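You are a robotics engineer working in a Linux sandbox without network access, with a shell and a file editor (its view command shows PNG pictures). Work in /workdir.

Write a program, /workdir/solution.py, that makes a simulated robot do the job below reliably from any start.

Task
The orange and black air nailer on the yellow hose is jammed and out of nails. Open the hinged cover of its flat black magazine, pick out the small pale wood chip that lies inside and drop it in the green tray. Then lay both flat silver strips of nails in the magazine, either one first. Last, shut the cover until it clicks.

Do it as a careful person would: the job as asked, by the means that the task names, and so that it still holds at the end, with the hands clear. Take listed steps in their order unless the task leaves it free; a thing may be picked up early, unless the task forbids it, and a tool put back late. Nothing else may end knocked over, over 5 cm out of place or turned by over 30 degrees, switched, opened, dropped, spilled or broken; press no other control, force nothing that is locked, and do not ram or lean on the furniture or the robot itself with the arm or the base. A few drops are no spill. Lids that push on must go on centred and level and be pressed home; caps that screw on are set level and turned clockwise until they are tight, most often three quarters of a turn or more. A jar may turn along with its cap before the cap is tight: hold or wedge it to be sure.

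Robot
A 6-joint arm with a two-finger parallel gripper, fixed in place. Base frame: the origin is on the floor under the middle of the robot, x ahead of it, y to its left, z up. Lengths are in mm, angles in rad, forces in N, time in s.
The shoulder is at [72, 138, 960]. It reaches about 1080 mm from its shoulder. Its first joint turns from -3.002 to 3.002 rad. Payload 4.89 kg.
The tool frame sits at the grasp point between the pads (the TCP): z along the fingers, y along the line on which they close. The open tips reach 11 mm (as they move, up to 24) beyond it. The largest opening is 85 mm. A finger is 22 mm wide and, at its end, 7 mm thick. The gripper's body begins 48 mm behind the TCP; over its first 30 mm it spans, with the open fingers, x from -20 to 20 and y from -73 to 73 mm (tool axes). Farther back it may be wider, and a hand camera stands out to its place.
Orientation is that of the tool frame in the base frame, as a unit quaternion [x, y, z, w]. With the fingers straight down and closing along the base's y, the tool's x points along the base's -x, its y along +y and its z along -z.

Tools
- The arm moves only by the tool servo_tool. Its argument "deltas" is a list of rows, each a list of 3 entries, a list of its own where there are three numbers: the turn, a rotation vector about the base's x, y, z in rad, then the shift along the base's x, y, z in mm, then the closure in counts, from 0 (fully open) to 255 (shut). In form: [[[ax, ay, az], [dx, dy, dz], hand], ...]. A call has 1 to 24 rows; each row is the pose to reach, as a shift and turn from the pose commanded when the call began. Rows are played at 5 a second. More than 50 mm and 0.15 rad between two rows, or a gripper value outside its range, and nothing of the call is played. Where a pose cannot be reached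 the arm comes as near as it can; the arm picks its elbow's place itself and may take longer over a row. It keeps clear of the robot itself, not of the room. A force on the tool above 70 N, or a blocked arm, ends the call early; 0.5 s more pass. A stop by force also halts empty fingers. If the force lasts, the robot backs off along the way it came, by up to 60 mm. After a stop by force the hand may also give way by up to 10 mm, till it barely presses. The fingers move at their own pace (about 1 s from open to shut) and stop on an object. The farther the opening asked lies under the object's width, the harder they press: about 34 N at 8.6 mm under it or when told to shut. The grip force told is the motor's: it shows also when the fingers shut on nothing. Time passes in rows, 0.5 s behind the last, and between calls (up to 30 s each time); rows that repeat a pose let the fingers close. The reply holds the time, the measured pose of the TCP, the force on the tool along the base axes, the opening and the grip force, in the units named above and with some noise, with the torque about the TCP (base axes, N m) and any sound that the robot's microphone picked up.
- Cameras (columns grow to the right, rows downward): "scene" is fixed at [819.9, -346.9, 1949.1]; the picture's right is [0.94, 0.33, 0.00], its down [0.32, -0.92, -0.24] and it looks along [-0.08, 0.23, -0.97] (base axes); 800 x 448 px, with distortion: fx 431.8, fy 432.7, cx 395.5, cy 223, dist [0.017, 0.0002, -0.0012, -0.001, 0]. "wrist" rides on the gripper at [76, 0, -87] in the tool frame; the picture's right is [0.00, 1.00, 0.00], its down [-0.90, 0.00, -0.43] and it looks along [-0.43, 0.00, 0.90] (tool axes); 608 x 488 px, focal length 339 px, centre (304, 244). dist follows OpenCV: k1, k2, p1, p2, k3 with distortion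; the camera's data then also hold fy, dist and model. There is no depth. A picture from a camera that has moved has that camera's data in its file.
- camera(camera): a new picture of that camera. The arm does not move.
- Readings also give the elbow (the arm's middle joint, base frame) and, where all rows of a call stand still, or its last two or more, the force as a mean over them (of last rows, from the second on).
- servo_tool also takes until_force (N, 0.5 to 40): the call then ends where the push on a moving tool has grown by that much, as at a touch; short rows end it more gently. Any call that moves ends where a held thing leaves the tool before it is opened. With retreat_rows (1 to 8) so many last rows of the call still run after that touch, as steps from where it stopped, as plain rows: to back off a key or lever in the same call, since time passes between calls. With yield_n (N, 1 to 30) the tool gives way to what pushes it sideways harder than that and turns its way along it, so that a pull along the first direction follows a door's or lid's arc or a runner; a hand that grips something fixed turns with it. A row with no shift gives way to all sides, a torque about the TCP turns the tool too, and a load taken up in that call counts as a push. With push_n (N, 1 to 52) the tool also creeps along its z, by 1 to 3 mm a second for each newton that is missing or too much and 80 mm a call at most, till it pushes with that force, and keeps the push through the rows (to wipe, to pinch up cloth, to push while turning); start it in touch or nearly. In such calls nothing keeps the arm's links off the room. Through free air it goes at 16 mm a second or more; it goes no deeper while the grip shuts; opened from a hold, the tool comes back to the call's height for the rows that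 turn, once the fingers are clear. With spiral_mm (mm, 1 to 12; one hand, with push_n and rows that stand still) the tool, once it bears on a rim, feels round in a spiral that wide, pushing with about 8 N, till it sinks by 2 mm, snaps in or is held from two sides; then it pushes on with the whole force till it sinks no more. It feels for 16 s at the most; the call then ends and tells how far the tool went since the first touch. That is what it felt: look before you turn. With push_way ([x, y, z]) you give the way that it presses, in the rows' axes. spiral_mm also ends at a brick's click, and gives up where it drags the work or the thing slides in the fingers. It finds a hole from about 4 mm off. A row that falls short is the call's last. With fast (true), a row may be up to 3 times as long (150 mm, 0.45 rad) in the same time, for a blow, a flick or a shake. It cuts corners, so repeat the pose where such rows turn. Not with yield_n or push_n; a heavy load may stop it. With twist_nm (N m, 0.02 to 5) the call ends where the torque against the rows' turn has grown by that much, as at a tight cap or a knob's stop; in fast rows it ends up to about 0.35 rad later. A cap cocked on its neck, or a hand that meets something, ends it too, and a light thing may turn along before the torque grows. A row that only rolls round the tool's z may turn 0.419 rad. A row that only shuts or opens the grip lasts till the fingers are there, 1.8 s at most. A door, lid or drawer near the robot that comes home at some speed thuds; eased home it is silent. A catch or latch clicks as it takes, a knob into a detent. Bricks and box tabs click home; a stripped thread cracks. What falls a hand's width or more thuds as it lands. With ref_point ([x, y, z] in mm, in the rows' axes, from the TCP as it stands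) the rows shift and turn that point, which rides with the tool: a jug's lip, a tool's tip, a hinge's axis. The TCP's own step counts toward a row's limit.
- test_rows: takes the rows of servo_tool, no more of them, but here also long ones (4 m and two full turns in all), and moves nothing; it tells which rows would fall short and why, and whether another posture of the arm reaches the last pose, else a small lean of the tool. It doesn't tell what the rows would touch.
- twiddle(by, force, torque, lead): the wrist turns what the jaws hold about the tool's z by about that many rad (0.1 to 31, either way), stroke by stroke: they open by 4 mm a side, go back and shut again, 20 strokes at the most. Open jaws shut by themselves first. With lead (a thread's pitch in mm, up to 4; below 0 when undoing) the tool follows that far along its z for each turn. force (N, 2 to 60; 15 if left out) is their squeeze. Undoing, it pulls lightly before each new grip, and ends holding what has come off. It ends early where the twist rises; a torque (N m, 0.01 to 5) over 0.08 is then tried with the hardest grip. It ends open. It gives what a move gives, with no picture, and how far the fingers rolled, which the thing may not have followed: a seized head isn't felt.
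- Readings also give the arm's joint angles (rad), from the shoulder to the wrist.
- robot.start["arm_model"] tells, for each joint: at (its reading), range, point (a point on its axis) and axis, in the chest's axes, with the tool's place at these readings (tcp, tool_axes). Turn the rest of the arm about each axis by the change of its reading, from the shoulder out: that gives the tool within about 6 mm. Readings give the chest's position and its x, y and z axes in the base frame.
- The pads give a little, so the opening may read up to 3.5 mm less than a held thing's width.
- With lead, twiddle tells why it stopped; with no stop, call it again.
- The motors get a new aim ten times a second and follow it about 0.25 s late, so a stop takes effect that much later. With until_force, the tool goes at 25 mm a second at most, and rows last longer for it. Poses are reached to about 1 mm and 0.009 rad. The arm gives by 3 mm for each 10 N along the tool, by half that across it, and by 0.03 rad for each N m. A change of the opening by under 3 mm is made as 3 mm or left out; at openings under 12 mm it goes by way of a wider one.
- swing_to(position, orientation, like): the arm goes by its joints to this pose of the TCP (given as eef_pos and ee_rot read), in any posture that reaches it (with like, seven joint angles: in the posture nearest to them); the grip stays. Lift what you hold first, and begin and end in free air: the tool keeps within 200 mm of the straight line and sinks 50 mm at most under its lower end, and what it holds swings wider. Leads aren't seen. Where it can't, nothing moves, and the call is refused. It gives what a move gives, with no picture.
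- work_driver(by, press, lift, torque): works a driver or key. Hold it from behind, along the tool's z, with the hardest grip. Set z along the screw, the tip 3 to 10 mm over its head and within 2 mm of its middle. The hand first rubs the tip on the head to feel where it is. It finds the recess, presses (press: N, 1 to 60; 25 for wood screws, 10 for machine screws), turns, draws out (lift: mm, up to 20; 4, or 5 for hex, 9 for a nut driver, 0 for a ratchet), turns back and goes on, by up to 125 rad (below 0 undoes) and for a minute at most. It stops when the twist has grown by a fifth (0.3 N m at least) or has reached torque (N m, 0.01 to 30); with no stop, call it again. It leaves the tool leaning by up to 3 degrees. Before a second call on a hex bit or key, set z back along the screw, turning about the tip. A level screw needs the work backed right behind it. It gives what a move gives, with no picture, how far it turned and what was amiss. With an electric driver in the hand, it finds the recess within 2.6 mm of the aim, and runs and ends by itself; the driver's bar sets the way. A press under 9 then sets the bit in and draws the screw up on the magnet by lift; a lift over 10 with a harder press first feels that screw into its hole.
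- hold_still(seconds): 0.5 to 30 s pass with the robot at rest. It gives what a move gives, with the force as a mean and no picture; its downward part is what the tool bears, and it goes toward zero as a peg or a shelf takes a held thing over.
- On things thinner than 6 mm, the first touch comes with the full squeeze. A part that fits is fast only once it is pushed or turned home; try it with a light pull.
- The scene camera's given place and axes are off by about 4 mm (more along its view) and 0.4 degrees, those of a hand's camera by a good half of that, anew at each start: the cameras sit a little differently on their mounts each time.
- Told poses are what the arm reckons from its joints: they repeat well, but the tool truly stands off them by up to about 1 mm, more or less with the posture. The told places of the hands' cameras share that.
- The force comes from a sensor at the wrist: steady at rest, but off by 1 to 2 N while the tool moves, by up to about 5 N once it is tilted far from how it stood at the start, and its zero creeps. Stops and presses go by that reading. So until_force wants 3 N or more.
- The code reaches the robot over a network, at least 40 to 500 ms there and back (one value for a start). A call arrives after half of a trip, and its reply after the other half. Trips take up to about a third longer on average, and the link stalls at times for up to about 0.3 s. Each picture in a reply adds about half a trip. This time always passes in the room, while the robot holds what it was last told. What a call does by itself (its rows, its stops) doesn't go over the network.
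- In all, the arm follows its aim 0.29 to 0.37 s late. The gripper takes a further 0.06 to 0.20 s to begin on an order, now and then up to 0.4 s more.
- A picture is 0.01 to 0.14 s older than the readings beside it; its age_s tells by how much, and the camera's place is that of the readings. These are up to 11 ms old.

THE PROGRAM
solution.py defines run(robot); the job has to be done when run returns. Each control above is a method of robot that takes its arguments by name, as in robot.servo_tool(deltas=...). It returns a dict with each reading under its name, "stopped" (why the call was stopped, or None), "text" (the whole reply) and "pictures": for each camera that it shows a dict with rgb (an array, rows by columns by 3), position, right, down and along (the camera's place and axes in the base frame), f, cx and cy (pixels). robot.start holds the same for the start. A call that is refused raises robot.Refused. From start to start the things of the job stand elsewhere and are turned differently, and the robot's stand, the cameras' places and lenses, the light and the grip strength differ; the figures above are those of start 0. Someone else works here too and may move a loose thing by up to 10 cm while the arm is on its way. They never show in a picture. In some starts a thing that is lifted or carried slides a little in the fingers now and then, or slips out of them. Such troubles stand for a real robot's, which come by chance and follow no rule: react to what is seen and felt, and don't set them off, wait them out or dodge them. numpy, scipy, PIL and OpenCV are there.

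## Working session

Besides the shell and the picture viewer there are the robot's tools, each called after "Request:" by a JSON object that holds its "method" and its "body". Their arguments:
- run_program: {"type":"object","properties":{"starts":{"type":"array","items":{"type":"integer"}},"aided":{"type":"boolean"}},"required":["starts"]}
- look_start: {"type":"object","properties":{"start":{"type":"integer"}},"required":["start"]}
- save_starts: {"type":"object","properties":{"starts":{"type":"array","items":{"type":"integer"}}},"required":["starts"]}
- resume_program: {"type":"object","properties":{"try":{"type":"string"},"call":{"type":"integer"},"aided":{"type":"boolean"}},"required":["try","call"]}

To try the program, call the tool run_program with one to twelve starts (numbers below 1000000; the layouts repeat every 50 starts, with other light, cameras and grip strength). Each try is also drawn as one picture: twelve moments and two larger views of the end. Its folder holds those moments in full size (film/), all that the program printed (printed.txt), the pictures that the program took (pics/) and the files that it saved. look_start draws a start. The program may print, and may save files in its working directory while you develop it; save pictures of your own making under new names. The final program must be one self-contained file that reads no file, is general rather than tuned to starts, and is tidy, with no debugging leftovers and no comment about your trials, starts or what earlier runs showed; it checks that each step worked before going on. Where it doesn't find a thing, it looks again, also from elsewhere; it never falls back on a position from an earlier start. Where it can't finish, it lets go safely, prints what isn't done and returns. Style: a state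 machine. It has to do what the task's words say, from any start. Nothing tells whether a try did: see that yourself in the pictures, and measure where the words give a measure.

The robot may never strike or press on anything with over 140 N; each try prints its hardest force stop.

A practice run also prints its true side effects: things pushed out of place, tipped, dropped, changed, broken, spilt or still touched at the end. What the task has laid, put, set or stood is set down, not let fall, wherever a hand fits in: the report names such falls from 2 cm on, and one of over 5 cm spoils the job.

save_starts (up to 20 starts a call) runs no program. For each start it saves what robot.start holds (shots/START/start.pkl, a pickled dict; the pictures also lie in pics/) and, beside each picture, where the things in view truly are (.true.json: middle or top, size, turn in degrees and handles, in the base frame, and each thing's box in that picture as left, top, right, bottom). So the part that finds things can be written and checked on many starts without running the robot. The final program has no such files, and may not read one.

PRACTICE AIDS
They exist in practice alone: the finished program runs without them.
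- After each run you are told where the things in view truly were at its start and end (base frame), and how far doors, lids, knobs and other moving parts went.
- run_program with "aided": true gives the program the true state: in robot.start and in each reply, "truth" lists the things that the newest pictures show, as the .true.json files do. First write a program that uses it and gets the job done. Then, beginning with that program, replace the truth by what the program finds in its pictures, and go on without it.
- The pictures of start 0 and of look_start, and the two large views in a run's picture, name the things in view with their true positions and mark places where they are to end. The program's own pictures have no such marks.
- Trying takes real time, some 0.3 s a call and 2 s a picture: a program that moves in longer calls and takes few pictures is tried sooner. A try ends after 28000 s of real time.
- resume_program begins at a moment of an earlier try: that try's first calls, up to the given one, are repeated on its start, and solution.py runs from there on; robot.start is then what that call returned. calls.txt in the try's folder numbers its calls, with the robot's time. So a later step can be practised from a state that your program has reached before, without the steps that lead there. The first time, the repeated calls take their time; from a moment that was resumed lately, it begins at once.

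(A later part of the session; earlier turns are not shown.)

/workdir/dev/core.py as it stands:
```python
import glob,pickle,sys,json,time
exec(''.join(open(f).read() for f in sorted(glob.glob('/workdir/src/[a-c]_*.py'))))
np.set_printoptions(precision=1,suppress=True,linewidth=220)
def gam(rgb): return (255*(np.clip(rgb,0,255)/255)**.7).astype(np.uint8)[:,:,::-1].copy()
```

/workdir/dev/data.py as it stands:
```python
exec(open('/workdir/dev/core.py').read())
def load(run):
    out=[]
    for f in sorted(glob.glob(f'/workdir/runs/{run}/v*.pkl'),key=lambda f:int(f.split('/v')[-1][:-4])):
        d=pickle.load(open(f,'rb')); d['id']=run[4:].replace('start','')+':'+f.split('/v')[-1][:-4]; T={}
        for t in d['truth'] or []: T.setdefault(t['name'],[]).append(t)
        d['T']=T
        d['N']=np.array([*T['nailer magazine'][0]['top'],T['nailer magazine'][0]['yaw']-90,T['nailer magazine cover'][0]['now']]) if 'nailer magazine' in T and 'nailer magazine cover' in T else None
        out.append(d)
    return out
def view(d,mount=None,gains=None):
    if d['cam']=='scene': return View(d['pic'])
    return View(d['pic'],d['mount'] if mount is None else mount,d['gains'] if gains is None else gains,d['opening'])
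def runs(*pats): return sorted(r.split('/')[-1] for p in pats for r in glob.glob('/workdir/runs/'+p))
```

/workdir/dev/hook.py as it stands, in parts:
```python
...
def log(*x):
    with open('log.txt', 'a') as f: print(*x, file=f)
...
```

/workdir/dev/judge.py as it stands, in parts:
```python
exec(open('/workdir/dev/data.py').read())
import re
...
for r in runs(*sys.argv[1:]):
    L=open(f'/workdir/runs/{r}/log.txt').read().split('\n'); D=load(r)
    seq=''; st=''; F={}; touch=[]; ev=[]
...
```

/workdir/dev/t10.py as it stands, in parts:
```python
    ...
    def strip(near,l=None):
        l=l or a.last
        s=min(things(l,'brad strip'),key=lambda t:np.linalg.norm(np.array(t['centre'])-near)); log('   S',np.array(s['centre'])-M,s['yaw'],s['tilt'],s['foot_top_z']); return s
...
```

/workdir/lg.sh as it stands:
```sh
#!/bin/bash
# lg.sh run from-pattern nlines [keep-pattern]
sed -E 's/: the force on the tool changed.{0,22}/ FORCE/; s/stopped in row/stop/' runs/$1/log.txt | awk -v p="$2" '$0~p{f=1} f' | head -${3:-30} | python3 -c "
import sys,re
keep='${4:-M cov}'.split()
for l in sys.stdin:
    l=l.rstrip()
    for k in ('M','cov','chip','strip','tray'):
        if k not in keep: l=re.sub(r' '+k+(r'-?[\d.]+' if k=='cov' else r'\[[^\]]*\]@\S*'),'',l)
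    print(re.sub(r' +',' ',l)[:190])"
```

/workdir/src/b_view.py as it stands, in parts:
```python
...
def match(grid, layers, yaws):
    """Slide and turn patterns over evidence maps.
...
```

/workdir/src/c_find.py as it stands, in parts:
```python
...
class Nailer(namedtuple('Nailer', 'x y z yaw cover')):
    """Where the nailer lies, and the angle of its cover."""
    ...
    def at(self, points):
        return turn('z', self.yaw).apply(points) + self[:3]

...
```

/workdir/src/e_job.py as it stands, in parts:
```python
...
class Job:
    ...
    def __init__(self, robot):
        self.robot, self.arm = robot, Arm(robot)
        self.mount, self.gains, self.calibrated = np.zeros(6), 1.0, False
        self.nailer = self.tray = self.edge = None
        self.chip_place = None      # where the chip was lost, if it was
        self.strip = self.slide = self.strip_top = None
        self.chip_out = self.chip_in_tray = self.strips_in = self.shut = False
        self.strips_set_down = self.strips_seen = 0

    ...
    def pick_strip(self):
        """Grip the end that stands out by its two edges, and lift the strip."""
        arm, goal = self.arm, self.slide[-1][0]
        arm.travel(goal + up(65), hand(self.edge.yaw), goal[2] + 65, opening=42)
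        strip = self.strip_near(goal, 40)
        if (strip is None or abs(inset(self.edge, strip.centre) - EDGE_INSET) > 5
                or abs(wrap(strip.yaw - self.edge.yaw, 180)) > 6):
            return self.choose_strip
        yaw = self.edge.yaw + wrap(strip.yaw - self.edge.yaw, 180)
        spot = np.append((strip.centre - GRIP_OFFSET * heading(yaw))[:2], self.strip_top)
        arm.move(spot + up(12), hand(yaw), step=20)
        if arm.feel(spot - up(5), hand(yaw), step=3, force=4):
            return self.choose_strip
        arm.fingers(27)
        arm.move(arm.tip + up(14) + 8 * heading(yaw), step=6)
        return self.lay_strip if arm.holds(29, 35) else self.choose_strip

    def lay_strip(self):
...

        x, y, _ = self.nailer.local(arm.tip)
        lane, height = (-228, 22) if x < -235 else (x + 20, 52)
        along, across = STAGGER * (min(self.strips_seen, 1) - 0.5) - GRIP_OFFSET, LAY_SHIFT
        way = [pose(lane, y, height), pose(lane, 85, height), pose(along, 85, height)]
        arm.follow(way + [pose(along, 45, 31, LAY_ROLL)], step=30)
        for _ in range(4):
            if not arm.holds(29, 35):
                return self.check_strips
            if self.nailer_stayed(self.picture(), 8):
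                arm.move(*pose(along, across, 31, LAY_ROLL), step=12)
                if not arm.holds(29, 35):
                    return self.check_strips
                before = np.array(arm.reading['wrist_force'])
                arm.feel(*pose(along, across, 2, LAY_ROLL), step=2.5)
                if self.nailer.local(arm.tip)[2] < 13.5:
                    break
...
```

Request:
{"method": "run_program", "body": {"starts": [67,59,60,61,62,63,65,66,68,69], "aided": true}}

```text
start 67: the program ran to its end; ended at 257 s after 130 calls; force stops 0; side effects: none; picture: runs/017_start67/film.png
truly, at the start (base frame, mm): nailer magazine cover middle [831.0, -194.0, 918.0], turned to -0.0 degrees (shut 0.0, open 95.0); sorting tray middle [998.0, 9.0, 897.0], turned 74.0 degrees; brad strip middle [594.0, -583.0, 881.0], turned -178.0 degrees; nailer magazine top [820.0, -198.0, 900.0], turned 90.0 degrees; brad strip middle [610.0, -314.0, 881.0], turned 154.0 degrees; brad nailer trigger middle [770.0, -258.0, 910.0], slid to -0.0 (shut 0.0, open 6.0); brad nailer middle [803.0, -254.0, 909.0], turned 90.0 degrees
truly, at the end (base frame, mm): nailer magazine cover middle [830.0, -192.0, 918.0], turned to -0.0 degrees (shut 0.0, open 95.0); wood chip middle [992.0, 15.0, 885.0], turned -149.0 degrees; sorting tray middle [998.0, 9.0, 897.0], turned 74.0 degrees; nailer magazine top [819.0, -195.0, 900.0], turned 91.0 degrees; brad nailer trigger middle [770.0, -256.0, 910.0], slid to -0.0 (shut 0.0, open 6.0); brad nailer middle [803.0, -252.0, 909.0], turned 91.0 degrees; nailing block middle [680.0, 0.0, 899.0], turned -10.0 degrees; blow gun trigger middle [890.0, -475.0, 892.0], slid to -0.0 (shut 0.0, open 8.0); blow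 gun middle [911.0, -435.0, 892.0], turned 75.0 degrees; walnut panel middle [1080.0, -200.0, 889.0], turned 0.0 degrees
truly, parts that move: nailer magazine cover turns from 0 (shut) to 95 (open) degrees: -0 at the start, -0 to 95 on the way, -0 at the end; brad nailer trigger slides from 0 (shut) to 6 (open) mm: -0 at the start, -0 to -0 on the way, -0 at the end; blow gun trigger slides from 0 (shut) to 8 (open) mm: -0 at the start, -0 to -0 on the way, -0 at the end
Done.

start 59: the program ran to its end; ended at 209 s after 118 calls; force stops 0; side effects: none; picture: runs/017_start59/film.png
truly, at the start (base frame, mm): nailer magazine cover middle [831.0, -94.0, 918.0], turned to -0.0 degrees (shut 0.0, open 95.0); sorting tray middle [1068.0, 99.0, 897.0], turned 97.0 degrees; brad strip middle [617.0, -165.0, 881.0], turned -47.0 degrees; nailer magazine top [820.0, -98.0, 900.0], turned 90.0 degrees; brad strip middle [609.0, -414.0, 881.0], turned -177.0 degrees; nailing block middle [680.0, 100.0, 899.0], turned -10.0 degrees
truly, at the end (base frame, mm): nailer magazine cover middle [830.0, -93.0, 918.0], turned to -0.0 degrees (shut 0.0, open 95.0); sorting tray middle [1068.0, 99.0, 897.0], turned 97.0 degrees; nailer magazine top [819.0, -96.0, 900.0], turned 90.0 degrees; brad nailer trigger middle [770.0, -157.0, 910.0], slid to -0.0 (shut 0.0, open 6.0); brad nailer middle [803.0, -153.0, 909.0], turned 90.0 degrees; nailing block middle [680.0, 100.0, 899.0], turned -10.0 degrees; blow gun trigger middle [890.0, -375.0, 892.0], slid to -0.0 (shut 0.0, open 8.0); blow gun middle [911.0, -335.0, 892.0], turned 75.0 degrees; walnut panel middle [1080.0, -100.0, 889.0], turned 0.0 degrees
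truly, parts that move: nailer magazine cover turns from 0 (shut) to 95 (open) degrees: -0 at the start, -0 to 95 on the way, -0 at the end; brad nailer trigger slides from 0 (shut) to 6 (open) mm: -0 at the start, -0 to -0 on the way, -0 at the end; blow gun trigger slides from 0 (shut) to 8 (open) mm: -0 at the start, -0 to -0 on the way, -0 at the end
Done.

start 60: the program ran to its end; ended at 240 s after 132 calls; force stops 0; side effects: none; picture: runs/017_start60/film.png
truly, at the start (base frame, mm): nailer magazine cover middle [781.0, -144.0, 918.0], turned to -0.0 degrees (shut 0.0, open 95.0); sorting tray middle [987.0, 43.0, 897.0], turned -90.0 degrees; brad strip middle [575.0, -282.0, 881.0], turned 39.0 degrees; nailer magazine top [770.0, -148.0, 900.0], turned 90.0 degrees; brad strip middle [684.0, -422.0, 881.0], turned 120.0 degrees; brad nailer trigger middle [720.0, -208.0, 910.0], slid to -0.0 (shut 0.0, open 6.0); brad nailer middle [753.0, -204.0, 909.0], turned 90.0 degrees
truly, at the end (base frame, mm): nailer magazine cover middle [780.0, -141.0, 918.0], turned to -0.0 degrees (shut 0.0, open 95.0); wood chip middle [976.0, 48.0, 885.0], turned -147.0 degrees; sorting tray middle [987.0, 43.0, 897.0], turned -90.0 degrees; nailer magazine top [769.0, -145.0, 900.0], turned 91.0 degrees; brad nailer trigger middle [720.0, -206.0, 910.0], slid to -0.0 (shut 0.0, open 6.0); brad nailer middle [753.0, -201.0, 909.0], turned 91.0 degrees; nailing block middle [630.0, 50.0, 899.0], turned -10.0 degrees; blow gun trigger middle [840.0, -425.0, 892.0], slid to -0.0 (shut 0.0, open 8.0); walnut panel middle [1030.0, -150.0, 889.0], turned 0.0 degrees; blow gun middle [861.0, -385.0, 892.0], turned 75.0 degrees
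truly, parts that move: nailer magazine cover turns from 0 (shut) to 95 (open) degrees: -0 at the start, -0 to 95 on the way, -0 at the end; brad nailer trigger slides from 0 (shut) to 6 (open) mm: -0 at the start, -0 to -0 on the way, -0 at the end; blow gun trigger slides from 0 (shut) to 8 (open) mm: -0 at the start, -0 to -0 on the way, -0 at the end
Done.

start 61: the program ran to its end; ended at 236 s after 136 calls; force stops 0; side effects: none; picture: runs/017_start61/film.png
truly, at the start (base frame, mm): nailer magazine cover middle [781.0, -144.0, 918.0], turned to -0.0 degrees (shut 0.0, open 95.0); sorting tray middle [910.0, 50.0, 897.0], turned -75.0 degrees; brad strip middle [664.0, -404.0, 881.0], turned -129.0 degrees; nailer magazine top [770.0, -148.0, 900.0], turned 90.0 degrees; brad strip middle [572.0, -252.0, 881.0], turned -32.0 degrees; spare charger middle [680.0, 270.0, 905.0], turned -94.0 degrees; nailing block middle [630.0, 50.0, 899.0], turned -10.0 degrees; bench charger battery gauge button middle [701.0, 495.0, 970.0], slid to -0.0 (shut 0.0, open 3.0); battery pack middle [678.0, 553.0, 960.0], turned -87.0 degrees; battery charger middle [680.0, 520.0, 905.0], turned -87.0 degrees; spare charger cord middle [918.0, 343.0, 971.0]
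truly, at the end (base frame, mm): nailer magazine cover middle [781.0, -143.0, 918.0], turned to -0.0 degrees (shut 0.0, open 95.0); wood chip middle [921.0, 52.0, 885.0], turned -128.0 degrees; sorting tray middle [910.0, 50.0, 897.0], turned -75.0 degrees; nailer magazine top [771.0, -147.0, 900.0], turned 90.0 degrees; brad nailer trigger middle [721.0, -207.0, 910.0], slid to -0.0 (shut 0.0, open 6.0); brad nailer middle [754.0, -203.0, 909.0], turned 90.0 degrees; nailing block middle [630.0, 50.0, 899.0], turned -10.0 degrees; blow gun trigger middle [841.0, -425.0, 892.0], slid to -0.0 (shut 0.0, open 8.0); blow gun middle [861.0, -385.0, 892.0], turned 75.0 degrees; walnut panel middle [1030.0, -150.0, 889.0], turned 0.0 degrees
truly, parts that move: nailer magazine cover turns from 0 (shut) to 95 (open) degrees: -0 at the start, -0 to 95 on the way, -0 at the end; bench charger battery gauge button slides from 0 (shut) to 3 (open) mm: -0 at the start, -0 to -0 on the way, -0 at the end; brad nailer trigger slides from 0 (shut) to 6 (open) mm: -0 at the start, -0 to -0 on the way, -0 at the end; blow gun trigger slides from 0 (shut) to 8 (open) mm: -0 at the start, -0 to -0 on the way, -0 at the end
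Done.

start 62: the program ran to its end; ended at 279 s after 152 calls; force stops 0; side effects: none; picture: runs/017_start62/film.png
truly, at the start (base frame, mm): nailer magazine cover middle [831.0, -94.0, 918.0], turned to -0.0 degrees (shut 0.0, open 95.0); sorting tray middle [991.0, 127.0, 897.0], turned -146.0 degrees; brad strip middle [622.0, -193.0, 881.0], turned 13.0 degrees; nailer magazine top [820.0, -98.0, 900.0], turned 90.0 degrees; brad strip middle [682.0, -387.0, 881.0], turned 87.0 degrees; nailing block middle [680.0, 100.0, 899.0], turned -10.0 degrees; spare charger middle [730.0, 320.0, 905.0], turned -94.0 degrees
truly, at the end (base frame, mm): nailer magazine cover middle [830.0, -92.0, 918.0], turned to -0.0 degrees (shut 0.0, open 95.0); wood chip middle [995.0, 119.0, 885.0], turned -141.0 degrees; sorting tray middle [991.0, 127.0, 897.0], turned -146.0 degrees; nailer magazine top [820.0, -95.0, 900.0], turned 90.0 degrees; brad nailer trigger middle [770.0, -156.0, 910.0], slid to -0.0 (shut 0.0, open 6.0); brad nailer middle [803.0, -152.0, 909.0], turned 90.0 degrees; nailing block middle [680.0, 100.0, 899.0], turned -10.0 degrees; blow gun trigger middle [891.0, -375.0, 892.0], slid to -0.0 (shut 0.0, open 8.0); walnut panel middle [1080.0, -100.0, 889.0], turned 0.0 degrees; blow gun middle [911.0, -335.0, 892.0], turned 75.0 degrees
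truly, parts that move: nailer magazine cover turns from 0 (shut) to 95 (open) degrees: -0 at the start, -0 to 95 on the way, -0 at the end; brad nailer trigger slides from 0 (shut) to 6 (open) mm: -0 at the start, -0 to -0 on the way, -0 at the end; blow gun trigger slides from 0 (shut) to 8 (open) mm: -0 at the start, -0 to -0 on the way, -0 at the end
Done.

start 63: the program ran to its end; ended at 239 s after 139 calls; force stops 0; side effects: none; picture: runs/017_start63/film.png
truly, at the start (base frame, mm): nailer magazine cover middle [781.0, -194.0, 918.0], turned to -0.0 degrees (shut 0.0, open 95.0); sorting tray middle [929.0, 41.0, 897.0], turned -155.0 degrees; brad strip middle [569.0, -302.0, 881.0], turned 174.0 degrees; nailer magazine top [770.0, -198.0, 900.0], turned 90.0 degrees; brad strip middle [683.0, -429.0, 881.0], turned -167.0 degrees; nailing block middle [630.0, 0.0, 899.0], turned -10.0 degrees; brad nailer trigger middle [720.0, -258.0, 910.0], slid to -0.0 (shut 0.0, open 6.0); brad nailer middle [753.0, -254.0, 909.0], turned 90.0 degrees; spare charger middle [680.0, 220.0, 905.0], turned -94.0 degrees
truly, at the end (base frame, mm): nailer magazine cover middle [781.0, -192.0, 918.0], turned to -0.0 degrees (shut 0.0, open 95.0); wood chip middle [929.0, 43.0, 885.0], turned -121.0 degrees; sorting tray middle [929.0, 41.0, 897.0], turned -155.0 degrees; nailer magazine top [770.0, -196.0, 900.0], turned 90.0 degrees; brad nailer trigger middle [720.0, -256.0, 910.0], slid to -0.0 (shut 0.0, open 6.0); brad nailer middle [753.0, -252.0, 909.0], turned 90.0 degrees; nailing block middle [630.0, 0.0, 899.0], turned -10.0 degrees; blow gun trigger middle [840.0, -475.0, 892.0], slid to -0.0 (shut 0.0, open 8.0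); blow gun middle [861.0, -435.0, 892.0], turned 75.0 degrees; walnut panel middle [1030.0, -200.0, 889.0], turned 0.0 degrees
truly, parts that move: nailer magazine cover turns from 0 (shut) to 95 (open) degrees: -0 at the start, -0 to 95 on the way, -0 at the end; brad nailer trigger slides from 0 (shut) to 6 (open) mm: -0 at the start, -0 to -0 on the way, -0 at the end; blow gun trigger slides from 0 (shut) to 8 (open) mm: -0 at the start, -0 to -0 on the way, -0 at the end
Done.

start 65: the program ran to its end; ended at 224 s after 134 calls; force stops 0; side effects: none; picture: runs/017_start65/film.png
truly, at the start (base frame, mm): nailer magazine cover middle [831.0, -194.0, 918.0], turned to -0.0 degrees (shut 0.0, open 95.0); sorting tray middle [983.0, 55.0, 897.0], turned -2.0 degrees; brad strip middle [629.0, -278.0, 881.0], turned -141.0 degrees; nailer magazine top [820.0, -198.0, 900.0], turned 90.0 degrees; brad strip middle [658.0, -432.0, 881.0], turned -44.0 degrees
truly, at the end (base frame, mm): nailer magazine cover middle [830.0, -192.0, 918.0], turned to -0.0 degrees (shut 0.0, open 95.0); sorting tray middle [983.0, 55.0, 897.0], turned -2.0 degrees; nailer magazine top [819.0, -195.0, 900.0], turned 91.0 degrees; brad nailer trigger middle [770.0, -257.0, 910.0], slid to -0.0 (shut 0.0, open 6.0); brad nailer middle [803.0, -252.0, 909.0], turned 91.0 degrees; nailing block middle [680.0, 0.0, 899.0], turned -10.0 degrees; blow gun trigger middle [890.0, -475.0, 892.0], slid to -0.0 (shut 0.0, open 8.0); walnut panel middle [1080.0, -200.0, 889.0], turned 0.0 degrees; blow gun middle [911.0, -435.0, 892.0], turned 75.0 degrees
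truly, parts that move: nailer magazine cover turns from 0 (shut) to 95 (open) degrees: -0 at the start, -0 to 95 on the way, -0 at the end; brad nailer trigger slides from 0 (shut) to 6 (open) mm: -0 at the start, -0 to -0 on the way, -0 at the end; blow gun trigger slides from 0 (shut) to 8 (open) mm: -0 at the start, -0 to -0 on the way, -0 at the end
Done.

start 66: the program ran to its end; ended at 239 s after 136 calls; force stops 0; side effects: none; picture: runs/017_start66/film.png
truly, at the start (base frame, mm): nailer magazine cover middle [831.0, -144.0, 918.0], turned to -0.0 degrees (shut 0.0, open 95.0); sorting tray middle [957.0, 23.0, 897.0], turned -166.0 degrees; brad strip middle [650.0, -360.0, 881.0], turned -88.0 degrees; nailer magazine top [820.0, -148.0, 900.0], turned 90.0 degrees; brad strip middle [684.0, -422.0, 881.0], turned 89.0 degrees; spare charger middle [730.0, 270.0, 905.0], turned -94.0 degrees; nailing block middle [680.0, 50.0, 899.0], turned -10.0 degrees; bench charger battery gauge button middle [751.0, 495.0, 970.0], slid to -0.0 (shut 0.0, open 3.0); battery pack middle [728.0, 553.0, 960.0], turned -87.0 degrees; battery charger middle [730.0, 520.0, 905.0], turned -87.0 degrees
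truly, at the end (base frame, mm): nailer magazine cover middle [831.0, -143.0, 918.0], turned to -0.0 degrees (shut 0.0, open 95.0); wood chip middle [1052.0, 55.0, 885.0], turned -151.0 degrees; sorting tray middle [1048.0, 53.0, 897.0], turned -166.0 degrees; nailer magazine top [820.0, -146.0, 900.0], turned 90.0 degrees; brad nailer trigger middle [770.0, -207.0, 910.0], slid to -0.0 (shut 0.0, open 6.0); brad nailer middle [803.0, -202.0, 909.0], turned 90.0 degrees; nailing block middle [680.0, 50.0, 899.0], turned -10.0 degrees; blow gun trigger middle [891.0, -425.0, 892.0], slid to -0.0 (shut 0.0, open 8.0); blow gun middle [911.0, -385.0, 892.0], turned 75.0 degrees; walnut panel middle [1080.0, -150.0, 889.0], turned 0.0 degrees
truly, parts that move: nailer magazine cover turns from 0 (shut) to 95 (open) degrees: -0 at the start, -0 to 95 on the way, -0 at the end; bench charger battery gauge button slides from 0 (shut) to 3 (open) mm: -0 at the start, -0 to -0 on the way, -0 at the end; brad nailer trigger slides from 0 (shut) to 6 (open) mm: -0 at the start, -0 to -0 on the way, -0 at the end; blow gun trigger slides from 0 (shut) to 8 (open) mm: -0 at the start, -0 to -0 on the way, -0 at the end
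Done.

start 68: the program ran to its end; ended at 218 s after 120 calls; force stops 0; side effects: none; picture: runs/017_start68/film.png
truly, at the start (base frame, mm): nailer magazine cover middle [831.0, -194.0, 918.0], turned to -0.0 degrees (shut 0.0, open 95.0); sorting tray middle [1029.0, 7.0, 897.0], turned 11.0 degrees; brad strip middle [749.0, -433.0, 881.0], turned -85.0 degrees; nailer magazine top [820.0, -198.0, 900.0], turned 90.0 degrees; brad strip middle [601.0, -336.0, 881.0], turned 177.0 degrees; nailing block middle [680.0, 0.0, 899.0], turned -10.0 degrees; spare charger middle [730.0, 220.0, 905.0], turned -94.0 degrees
truly, at the end (base frame, mm): nailer magazine cover middle [830.0, -192.0, 918.0], turned to -0.0 degrees (shut 0.0, open 95.0); wood chip middle [1023.0, 8.0, 885.0], turned -140.0 degrees; sorting tray middle [1029.0, 7.0, 897.0], turned 11.0 degrees; nailer magazine top [819.0, -196.0, 900.0], turned 91.0 degrees; brad nailer trigger middle [770.0, -257.0, 910.0], slid to -0.0 (shut 0.0, open 6.0); brad nailer middle [803.0, -252.0, 909.0], turned 91.0 degrees; nailing block middle [680.0, 0.0, 899.0], turned -10.0 degrees; blow gun trigger middle [891.0, -475.0, 892.0], slid to -0.0 (shut 0.0, open 8.0); blow gun middle [911.0, -435.0, 892.0], turned 75.0 degrees; walnut panel middle [1080.0, -200.0, 889.0], turned 0.0 degrees
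truly, parts that move: nailer magazine cover turns from 0 (shut) to 95 (open) degrees: -0 at the start, -0 to 95 on the way, -0 at the end; brad nailer trigger slides from 0 (shut) to 6 (open) mm: -0 at the start, -0 to -0 on the way, -0 at the end; blow gun trigger slides from 0 (shut) to 8 (open) mm: -0 at the start, -0 to -0 on the way, -0 at the end
Done.

start 69: the program ran to its end; ended at 315 s after 138 calls; force stops 0; side effects: none; picture: runs/017_start69/film.png
truly, at the start (base frame, mm): nailer magazine cover middle [781.0, -194.0, 918.0], turned to -0.0 degrees (shut 0.0, open 95.0); sorting tray middle [920.0, -16.0, 897.0], turned 178.0 degrees; brad strip middle [701.0, -453.0, 881.0], turned 14.0 degrees; nailer magazine top [770.0, -198.0, 900.0], turned 90.0 degrees; brad strip middle [565.0, -378.0, 881.0], turned 30.0 degrees
truly, at the end (base frame, mm): nailer magazine cover middle [781.0, -191.0, 918.0], turned to -0.0 degrees (shut 0.0, open 95.0); sorting tray middle [920.0, -16.0, 897.0], turned 178.0 degrees; nailer magazine top [770.0, -195.0, 900.0], turned 91.0 degrees; brad nailer trigger middle [721.0, -256.0, 910.0], slid to -0.0 (shut 0.0, open 6.0); brad nailer middle [754.0, -251.0, 909.0], turned 91.0 degrees; blow gun trigger middle [841.0, -475.0, 892.0], slid to -0.0 (shut 0.0, open 8.0); walnut panel middle [1030.0, -200.0, 889.0], turned 0.0 degrees; blow gun middle [861.0, -435.0, 892.0], turned 75.0 degrees
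truly, parts that move: nailer magazine cover turns from 0 (shut) to 95 (open) degrees: -0 at the start, -0 to 95 on the way, -0 at the end; brad nailer trigger slides from 0 (shut) to 6 (open) mm: -0 at the start, -0 to -0 on the way, -0 at the end; blow gun trigger slides from 0 (shut) to 8 (open) mm: -0 at the start, -0 to -0 on the way, -0 at the end
Done.
```

```bash
cd /workdir; python dev/judge.py "017*"
```

```text
59 LKOcd?spyv?spyvZ | cal [-0.  -0.3 -0.5  0.2] | F O6 s9 | touch [10.0, 9.2] | strips [(-5, -9, 1, 0), (4, -8, 3, 0)] chip [-2, -5, -12] s:slip#88 | Done.
60 LKOcd?sp?spyv?spyvZ | cal [-0.9  0.2 -1.9  0.2] | F s11 | touch [9.4, 9.1] | strips [(-7, -9, 1, 0), (5, -8, 3, 0)] chip [-5, -11, -12] s:slip#61 s:slip#102 | Done.
61 LKOcd?sp?spyv?spyvZ | cal [ 0.8 -0.7 -0.7  0.1] | F s10 | touch [9.3, 9.1] | strips [(4, -8, 3, 0), (-7, -8, 1, 0)] chip [1, 11, -12] s:slip#65 s:slip#106 | Done.
62 LKOcd?sp?spyv?sp?s?spyvZ | cal [-0.  -1.3 -1.3 -0.2] | F O5 s10 | touch [9.9, 12.3] | strips [(-7, -8, 1, 0), (5, -8, 3, 0)] chip [1, 9, -12] s:slip#61 s:slip#122 | Done.
63 LKOcd?spyv?sp?s?spyvZ | cal [-0.5 -0.3 -0.8  0. ] | F O5 s11 | touch [9.3, 9.4] | strips [(-7, -9, 1, 0), (4, -8, 3, 0)] chip [-1, -2, -12] s:slip#62 | Done.
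65 LKOcd?spyv?sp?spyvZ | cal [ 0.4  1.2 -0.3  0.5] | F s11 | touch [11.6, 10.0] | strips [(-7, -8, 1, 0), (6, -8, 3, 0)] chip [2, -12, -12] s:slip#61 s:slip#90 s:slip#103 | Done.
66 LKOcdcd?spyv?spyvZ | cal [ 0.4 -0.9 -1.3 -0. ] | F s9 | touch [9.0, 9.2] | strips [(-7, -8, 1, 0), (5, -8, 3, 0)] chip [-4, -1, -12] d:thud#40 d:slip#41 | Done.
67 LKOcd?spyv?sp?spyvZ | cal [ 0.3 -0.7 -0.4  0.1] | F s10 | touch [10.2, 10.5] | strips [(6, -8, 3, 0), (-6, -9, 1, 0)] chip [4, 7, -12] s:slip#61 | Done.
68 LKOcd?spyv?spyvZ | cal [-0.2  1.1 -1.2  0.2] | F s11 | touch [11.6, 11.2] | strips [(5, -7, 3, 0), (-8, -9, 1, 0)] chip [-6, 2, -12] s:slip#62 s:slip#91 | Done.
69 LKOcdc?sp?spyv?spyvZ | cal [-0.2  0.2 -0.7  0.5] | F s14 | touch [10.1, 10.4] | strips [(5, -8, 3, 0), (-7, -8, 1, 0)] chip [29, 58, -12] d:slip#41 d:thud#41 s:slip#66 s:slip#108 | Done.
```

```bash
cd /workdir; for r in 62 69; do awk '/STATE slide/{s=1} /STATE pick_strip|STATE choose/{s=0} s' runs/017_start$r/log.txt | grep -v "PIC" | sed -E 's/: the force on the tool changed.{0,22}/ FORCE/; s/the held thing left.{0,25}/LEFT/; s/stopped in row/stop/; s/(M|chip|tray)\[[^]]*\]@[^ ]*//g; s/cov[-0-9.]*//; s/ +/ /g' | cut -c1-150 ; done | head -64
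```

```text
STATE slide_strip
 #56 t96 [-198.7 -94.9 45.2] yaw13 F [ 0. 0.1 -0.2] w 76.2 g 0.1 
 find_strips [[ 621.8 -193.6 878.7]@-77.5]
 #58 t99 [-198.3 -95. -11.9] yaw13 F [-0.1 -0.1 -0.1] w 76.2 g 0.0 
 #59 t100 [-198.3 -95. -17.5] yaw12 F [0.3 0.4 1.3] w 76.2 g 0.3 stop 6 FORCE
 #60 t107 [-222.2 -95.2 -17.9] yaw90 F [-0.2 0.1 9.5] w 74.2 g 3.9 strip[603, -192, 881]@90/0 strip[682, -387, 881]@87/0 
 #61 t108 [-223.2 -94.4 -2. ] yaw90 F [-0.2 0.4 -0.5] w 76.2 g 0.1 stop 3: LEFT
 #62 t109 [-222.6 -95.2 2.5] yaw90 F [ 0.6 0.5 -0.6] w 76.2 g 0.2 
STATE slide_strip
 #69 t122 [-215.9 -94.6 45.2] yaw-90 F [ 0.2 0.1 -0.2] w 76.5 g 0.0 
 find_strips [[ 602.6 -192.9 878.7]@-0.4]
 #71 t124 [-217.4 -94.6 -11.8] yaw-90 F [0.1 0.2 0.2] w 76.5 g 0.1 
 #72 t126 [-217.1 -95. -17.4] yaw-90 F [0.1 0.2 0.5] w 76.5 g 0.2 stop 5 FORCE
 #73 t128 [-221.8 -94.2 -17.9] yaw-90 F [ 0.3 -0.2 9.2] w 74.9 g 4.0 strip[602, -192, 881]@90/0 strip[682, -387, 881]@87/0 
 #74 t130 [-223.4 -93.7 -1.4] yaw-90 F [-0.1 0.8 -1.3] w 76.8 g 0.2 strip[601, -192, 881]@90/0 strip[682, -387, 881]@87/0 
STATE slide_strip
 #96 t173 [-138.9 -290.4 43.9] yaw86 F [ 0.3 -0.4 0.2] w 76.5 g 0.0 
 find_strips [[ 688. -387.9 878.7]@-3.3]
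 #98 t175 [-130.6 -290.9 -10.7] yaw87 F [0. 0.3 0.5] w 76.5 g 0.0 
 #99 t177 [-131.6 -289.9 -17.4] yaw87 F [0.5 0. 0.4] w 76.5 g 0.9 stop 6 FORCE
 #100 t182 [-221.9 -291.3 -17.8] yaw90 F [3.2 0.9 7.4] w 74.9 g 3.4 strip[605, -389, 881]@90/0 strip[813, -104, 901]@88/0 
 #101 t184 [-224.2 -290.4 -1.7] yaw89 F [-0.1 0.4 -0.7] w 76.5 g 0.0 strip[603, -388, 881]@90/0 strip[813, -104, 901]@88/0 
STATE slide_strip
 #108 t198 [-234.4 -290.9 44.6] yaw-90 F [0. 0.3 0.4] w 76.5 g 0.1 
 find_strips [[ 602.3 -388.8 878.7]@-0.5]
STATE slide_strip
 #117 t215 [-216.5 -291.1 45.4] yaw-90 F [ 0.1 0.3 -0.1] w 76.5 g 0.0 
 find_strips [[ 602.4 -389. 878.7]@-0.6]
 #119 t217 [-218.9 -290.5 -12.3] yaw-91 F [0.2 0.4 0.2] w 76.5 g 0.1 
 #120 t219 [-218.5 -291.2 -17.4] yaw-91 F [-0.1 0.5 0.5] w 76.5 g 0.1 stop 5 FORCE3, -389, 881]@90/0 strip[813, -104, 901]@88/0 
 #121 t221 [-225.9 -292. -18.1] yaw-90 F [0.5 0.3 5.8] w 77.4 g 2.1 strip[599, -390, 881]@91/0 strip[813, -104, 901]@88/0 
 #122 t223 [-225.8 -291.2 -2.9] yaw-90 F [ 0. 0.4 -0.7] w 76.2 g 0.1 stop 3: LEFTtrip[600, -389, 881]@91/0 strip[813, -104, 901]@88/0 
 #123 t224 [-226.1 -292.4 1. ] yaw-90 F [ 0. 0.2 -1. ] w 76.2 g 0.1 
STATE slide_strip
 #61 t136 [-206.5 -179.8 45. ] yaw31 F [ 0.4 -0.2 0.5] w 76.4 g 0.2 
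 find_strips [[ 564.4 -377.3 879.3]@-59.3]
 #63 t139 [-206.6 -177.7 -12.1] yaw31 F [0.2 0.1 0.6] w 76.4 g 0.2 
 #64 t141 [-206.6 -177.9 -18.1] yaw31 F [ 0.2 -0.1 1.3] w 76.4 g 0.5 stop 6 FORCE
 #65 t147 [-224.4 -179. -18.3] yaw90 F [-0.6 -0.2 10.5] w 75.2 g 5.2 strip[558, -380, 881]@87/0 strip[701, -453, 881]@14/0 
 #66 t148 [-225.1 -177.8 -2.1] yaw90 F [0.2 0.3 0.2] w 76.8 g 0.1 stop 2: LEFT
 #67 t150 [-224.7 -178.5 1.7] yaw90 F [0.4 0.1 0. ] w 76.4 g 0.1 
STATE slide_strip
 #74 t166 [-212.6 -181.4 45.1] yaw87 F [0.4 0. 0.7] w 76.0 g 0.0 
 find_strips [[ 556.9 -379.1 879.3]@-2.2]
 #76 t169 [-214.7 -179.3 -12.4] yaw88 F [ 0.3 -0.3 0.5] w 76.0 g 0.0 
 #77 t171 [-214.5 -179.5 -17.9] yaw88 F [ 0.3 -0.4 2. ] w 76.0 g 0.5 stop 6 FORCE
 #78 t173 [-224. -181.1 -18.2] yaw90 F [2.8 0.3 7.2] w 76.8 g 3.0 strip[549, -381, 881]@90/0 strip[701, -453, 881]@14/0 
 #79 t175 [-224.9 -181.6 -1.8] yaw90 F [0.5 0.1 0.3] w 76.0 g 0.2 strip[548, -381, 881]@90/0 strip[701, -453, 881]@14/0 
STATE slide_strip
 #101 t226 [ -70.5 -256.6 44.7] yaw15 F [ 0.5 -0.3 0.5] w 76.4 g 0.1 
 find_strips [[ 700.5 -452.6 879.3]@-75.5]
 #103 t229 [ -72.2 -255.7 -12.1] yaw15 F [-0.2 -0.2 1.1] w 76.4 g 0.0 
 #104 t231 [ -72.4 -255.8 -17.9] yaw15 F [0.2 0. 1.4] w 76.4 g 0.3 stop 6 FORCE
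 #105 t238 [-185.5 -254.7 -18.2] yaw15 F [-0.1 3.3 13.7] w 75.2 g 8.9 strip[589, -454, 881]@15/0 strip[763, -204, 901]@90/0 
 #106 t244 [-224.3 -255. -18.3] yaw90 F [ 2.9 -0.3 8.1] w 74.4 g 3.5 strip[552, -452, 881]@90/0 strip[763, -204, 901]@90/0 
 #107 t245 [-224.4 -255. -18.3] yaw90 F [0.3 1.6 8.9] w 74.4 g 2.3 strip[552, -453, 881]@90/0 strip[763, -204, 901]@90/0 
 #108 t247 [-225. -254.6 -2.7] yaw90 F [0. 0.2 0.6] w 76.4 g 0.1 stop 3: LEFTov95.0 strip[551, -452, 881]@90/0 strip[763, -204, 901]@90/0 
 #109 t248 [-224.5 -255.4 2.6] yaw90 F [ 0.3 -0.4 0.5] w 76.4 g 0.0 
```

```bash
cd /workdir; ./lg.sh 017_start66 "STATE drop_chip" 42 "chip tray" | grep -v track_nailer | cut -c1-140
```

```text
STATE drop_chip
 PIC 13 scene chip[820, -147, 933]@-90/0 tray[957, 23, 897]@-166/0
 find_tray [964.8 24.1 878.7]@10.0
 #40 t68 [-1. 70.2 40. ] yaw-90 F [-0.1 -0.4 -0.3] w 0.0 g 34.5 heard: thud chip[847, -73, 896]@4/145 tray[957, 23, 897]@-166/0
 #41 t69 [-0.8 70.2 42.1] yaw-90 F [ 0.3 -0.4 -0.9] w 0.0 g 34.5 stop 1: the held thing left the tool; the commande chip[844, -46, 881]@-20/
 #42 t70 [-0.6 70.4 70. ] yaw-90 F [-0.1 0. -0.7] w 0.0 g 34.0
 #43 t72 [ -0.9 70.1 110. ] yaw-90 F [ 0. -0.3 -0.2] w 0.0 g 34.0
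STATE pick_chip
 #44 t73 [ 0. 9.9 114.3] yaw-90 F [-0.2 0.5 0.2] w 30.0 g 0.0
 PIC 14 wrist chip[844, -46, 881]@-20/0 tray[957, 23, 897]@-166/0
 find_chip None
 #46 t79 [ -0. 10.2 115.7] yaw76 F [-0.5 0. -0.2] w 30.0 g 0.0
 #47 t80 [ -0. 10.2 115.9] yaw90 F [-0.2 -0.3 -0.1] w 30.0 g 0.0
 PIC 15 wrist chip[844, -46, 881]@-20/0 tray[957, 23, 897]@-166/0
 find_chip None
 #49 t84 [ -0.2 70.6 129.4] yaw0 F [ 0.1 -0.5 0.1] w 30.0 g 0.1
 PIC 16 wrist chip[844, -46, 881]@-20/0 tray[957, 23, 897]@-166/0
 find_chip [843.8 -46.7 878.7]@162.0
 #51 t87 [ 23.7 101.1 15.1] yaw-18 F [-0.3 0. 0. ] w 22.1 g 0.1 chip[844, -46, 881]@-20/0 tray[1019, 44, 898]@-166/0
 PIC 17 wrist chip[844, -46, 881]@-20/0 tray[1042, 51, 897]@-166/0
 find_chip [842.8 -45.7 878.7]@162.0
 #53 t88 [ 23. 102.7 -5.5] yaw-18 F [-0.1 0.4 0.2] w 22.1 g 0.1 chip[844, -46, 881]@-20/0 tray[1048, 53, 897]@-166/0
 #54 t91 [ 22.6 101.9 -19.5] yaw-18 F [0.1 0.5 0.7] w 22.1 g 0.3 stop 10 FORCE
 #55 t92 [ 22.6 101.9 -19.5] yaw-18 F [ 0. -0.1 0.4] w 22.1 g 0.0
 #56 t94 [ 22.7 102. -19.5] yaw-18 F [0.4 0.8 3.1] w 7.9 g 43.3 chip[844, -46, 882]@-18/0 tray[1048, 53, 897]@-166/0
 #57 t95 [ 22.8 102. 11.8] yaw-18 F [-0.1 -0.3 -0.1] w 7.9 g 42.9 chip[844, -47, 913]@-18/0 tray[1048, 53, 897]@-166/0
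STATE drop_chip
 PIC 18 scene chip[844, -46, 913]@-18/0 tray[1048, 53, 897]@-166/0
 find_tray [1052.4 55.9 878.7]@10.0
 #59 t97 [ 22.8 101.8 40.2] yaw-18 F [-0.1 -0.1 -0.8] w 7.9 g 42.8 chip[844, -47, 941]@-18/0 tray[1048, 53, 897]@-166/0
 #60 t102 [232.6 203.1 40.5] yaw-144 F [-0.5 -0.8 -0.3] w 7.9 g 42.3 chip[1050, 55, 941]@-144/25 tray[1048, 53, 897]@-166/0
 PIC 19 wrist chip[1050, 55, 940]@-144/25 tray[1048, 53, 897]@-166/0
 find_tray [1052.4 51.9 878.7]@10.0
 #62 t104 [233.1 202.9 -0.4] yaw-145 F [ 0.1 -0.8 0.5] w 7.9 g 42.6 chip[1051, 55, 900]@-144/25 tray[1048, 53, 897]@-166/0
 #63 t106 [233. 202.8 -0.4] yaw-144 F [-0.1 -1.3 0.3] w 16.1 g 0.0 chip[1052, 55, 885]@-151/0 tray[1048, 53, 897]@-166/0
 #64 t107 [233.1 203.1 40. ] yaw-145 F [-0.2 -0.4 -0.8] w 16.1 g 0.0
 #65 t108 [233.1 202.5 69.6] yaw-144 F [ 0.3 -0.9 -0.2] w 16.1 g 0.0
 #66 t109 [233.1 198.8 70.6] yaw-145 F [ 0. -0.6 0.1] w 70.1 g 0.0
 PIC 20 wrist chip[1052, 55, 885]@-151/0 tray[1048, 53, 897]@-166/0
 find_chip [1052.4 54.9 882.7]@24.0
```

```bash
cd /workdir; cat > dev/inhand.py <<'E'
exec(open('/workdir/dev/data.py').read())
import re
for r in runs(*sys.argv[1:]):
    L=open(f'/workdir/runs/{r}/log.txt').read().split('\n'); st=''; N=None; out=[]; cur=[]
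    for l in L:
        if l.startswith('STATE'):
            st=l.split()[1]
            if st=='check_strips' and cur: out.append(' '.join(cur)); cur=[]
        m=re.search(r'(track_nailer|CAL) N\[(.*?)\]',l)
        if m and st!='calibrate' or m and m[1]=='CAL': N=Nailer(*np.array(m[2].split(),float))
        m=re.match(r'\s+#(\d+) t\d+ \[(.*?)\] yaw\S+ F \[(.*?)\] w (\S+) g (\S+)',l)
        if m and st in('pick_strip','lay_strip') and 29<float(m[4])<35:
            p=N.at(np.array(m[2].split(),float))
            S=[(np.array(eval(a),float),t) for a,t in re.findall(r'strip(\[.*?\])@\S+?/(\d+)',l)]
            S=[s for s in S if np.linalg.norm(s[0]-p)<60]
            if S:
                c,t=max(S,key=lambda s:s[0][2]); cur.append(f"({c[0]-p[0]:.0f},{c[2]-p[2]:.0f}/{t})")
    print(r[4:].replace('start',''),' | '.join(out))
E
python dev/inhand.py "016*" "017*"
```

```text
50 (32,6/0) (32,1/24) (33,1/25) (32,1/24) (32,1/24) | (33,5/0) (33,5/18) (32,5/24) (32,5/24) (32,5/24) (32,5/24)
51 (33,5/1) (33,5/1) (33,5/24) (33,4/24) (33,4/24) (33,4/24) | (33,6/0) (33,6/0) (34,6/17) (33,6/23) (33,6/23) (33,6/24) (33,6/23)
52 (33,6/0) (33,6/0) (33,5/24) (32,5/24) (33,5/24) (33,5/24) | (33,6/0) (33,6/0) (33,6/18) (33,5/24) (33,6/25) (33,5/24) (33,5/24)
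54 (34,6/0) (33,5/0) (34,5/24) (34,5/24) (33,5/25) (33,5/25) | (33,6/0) (33,6/0) (33,5/24) (33,5/24) (33,5/24) (33,6/24)
55 (32,5/0) (32,6/24) (33,6/24) (33,4/24) (33,4/24) | (33,6/0) (34,6/6) (34,5/24) (34,6/24) (34,6/24) (34,6/24)
57 (33,6/0) (33,5/0) (33,3/24) (34,2/24) (34,3/24) (34,3/24) | (34,5/0) (34,3/25) (34,3/25) (34,1/25) (34,2/25)
58 (33,7/0) (33,6/0) (33,6/24) (33,7/24) (33,6/24) (33,7/24) | (33,8/0) (33,7/0) (33,7/18) (33,7/23) (34,6/23) (33,6/24) (33,6/24)
67 (34,6/0) (33,6/0) (34,5/23) (33,6/24) (34,5/24) (34,6/24)
59 (35,6/0) (35,6/24) (35,5/24) (34,6/24) | (33,5/0) (33,6/6) (33,5/24) (33,4/24) (33,4/24)
60 (34,7/0) (34,7/24) (35,7/24) (35,6/24) | (34,8/0) (34,7/0) (34,7/18) (34,6/24) (34,7/24) (34,7/24)
61 (34,6/0) (33,6/0) (33,5/24) (33,5/24) (33,5/24) | (33,6/0) (33,6/0) (33,6/17) (33,6/23) (33,5/24) (33,6/24)
62 (35,7/0) (35,7/0) (34,6/24) (34,6/24) (34,6/24) | (35,6/0) (34,6/12) (34,6/23) (34,5/24) (34,6/24)
63 (34,5/0) (34,5/25) (34,5/24) (33,4/24) | (34,5/0) (33,5/0) (34,4/24) (33,5/24) (33,4/24)
65 (32,5/0) (33,4/25) (33,4/24) (32,4/24) | (34,5/0) (33,5/0) (33,4/24) (34,4/24) (33,4/24) (33,4/24)
66 (34,6/0) (33,6/23) (34,5/24) (34,5/23) | (32,6/0) (33,6/0) (32,6/12) (32,6/24) (33,6/24) (33,6/24)
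67 (33,5/0) (34,5/0) (33,5/24) (34,4/24) (34,4/24) | (34,5/0) (34,5/0) (33,4/24) (33,5/24) (33,5/24)
68 (34,6/1) (34,6/1) (34,6/24) (34,5/24) (33,6/24) | (33,5/0) (33,5/24) (33,5/24) (33,5/24)
69 (34,6/0) (34,5/24) (34,6/24) (33,4/24) | (33,5/0) (33,5/19) (33,5/25) (34,4/25) (34,5/24)
```

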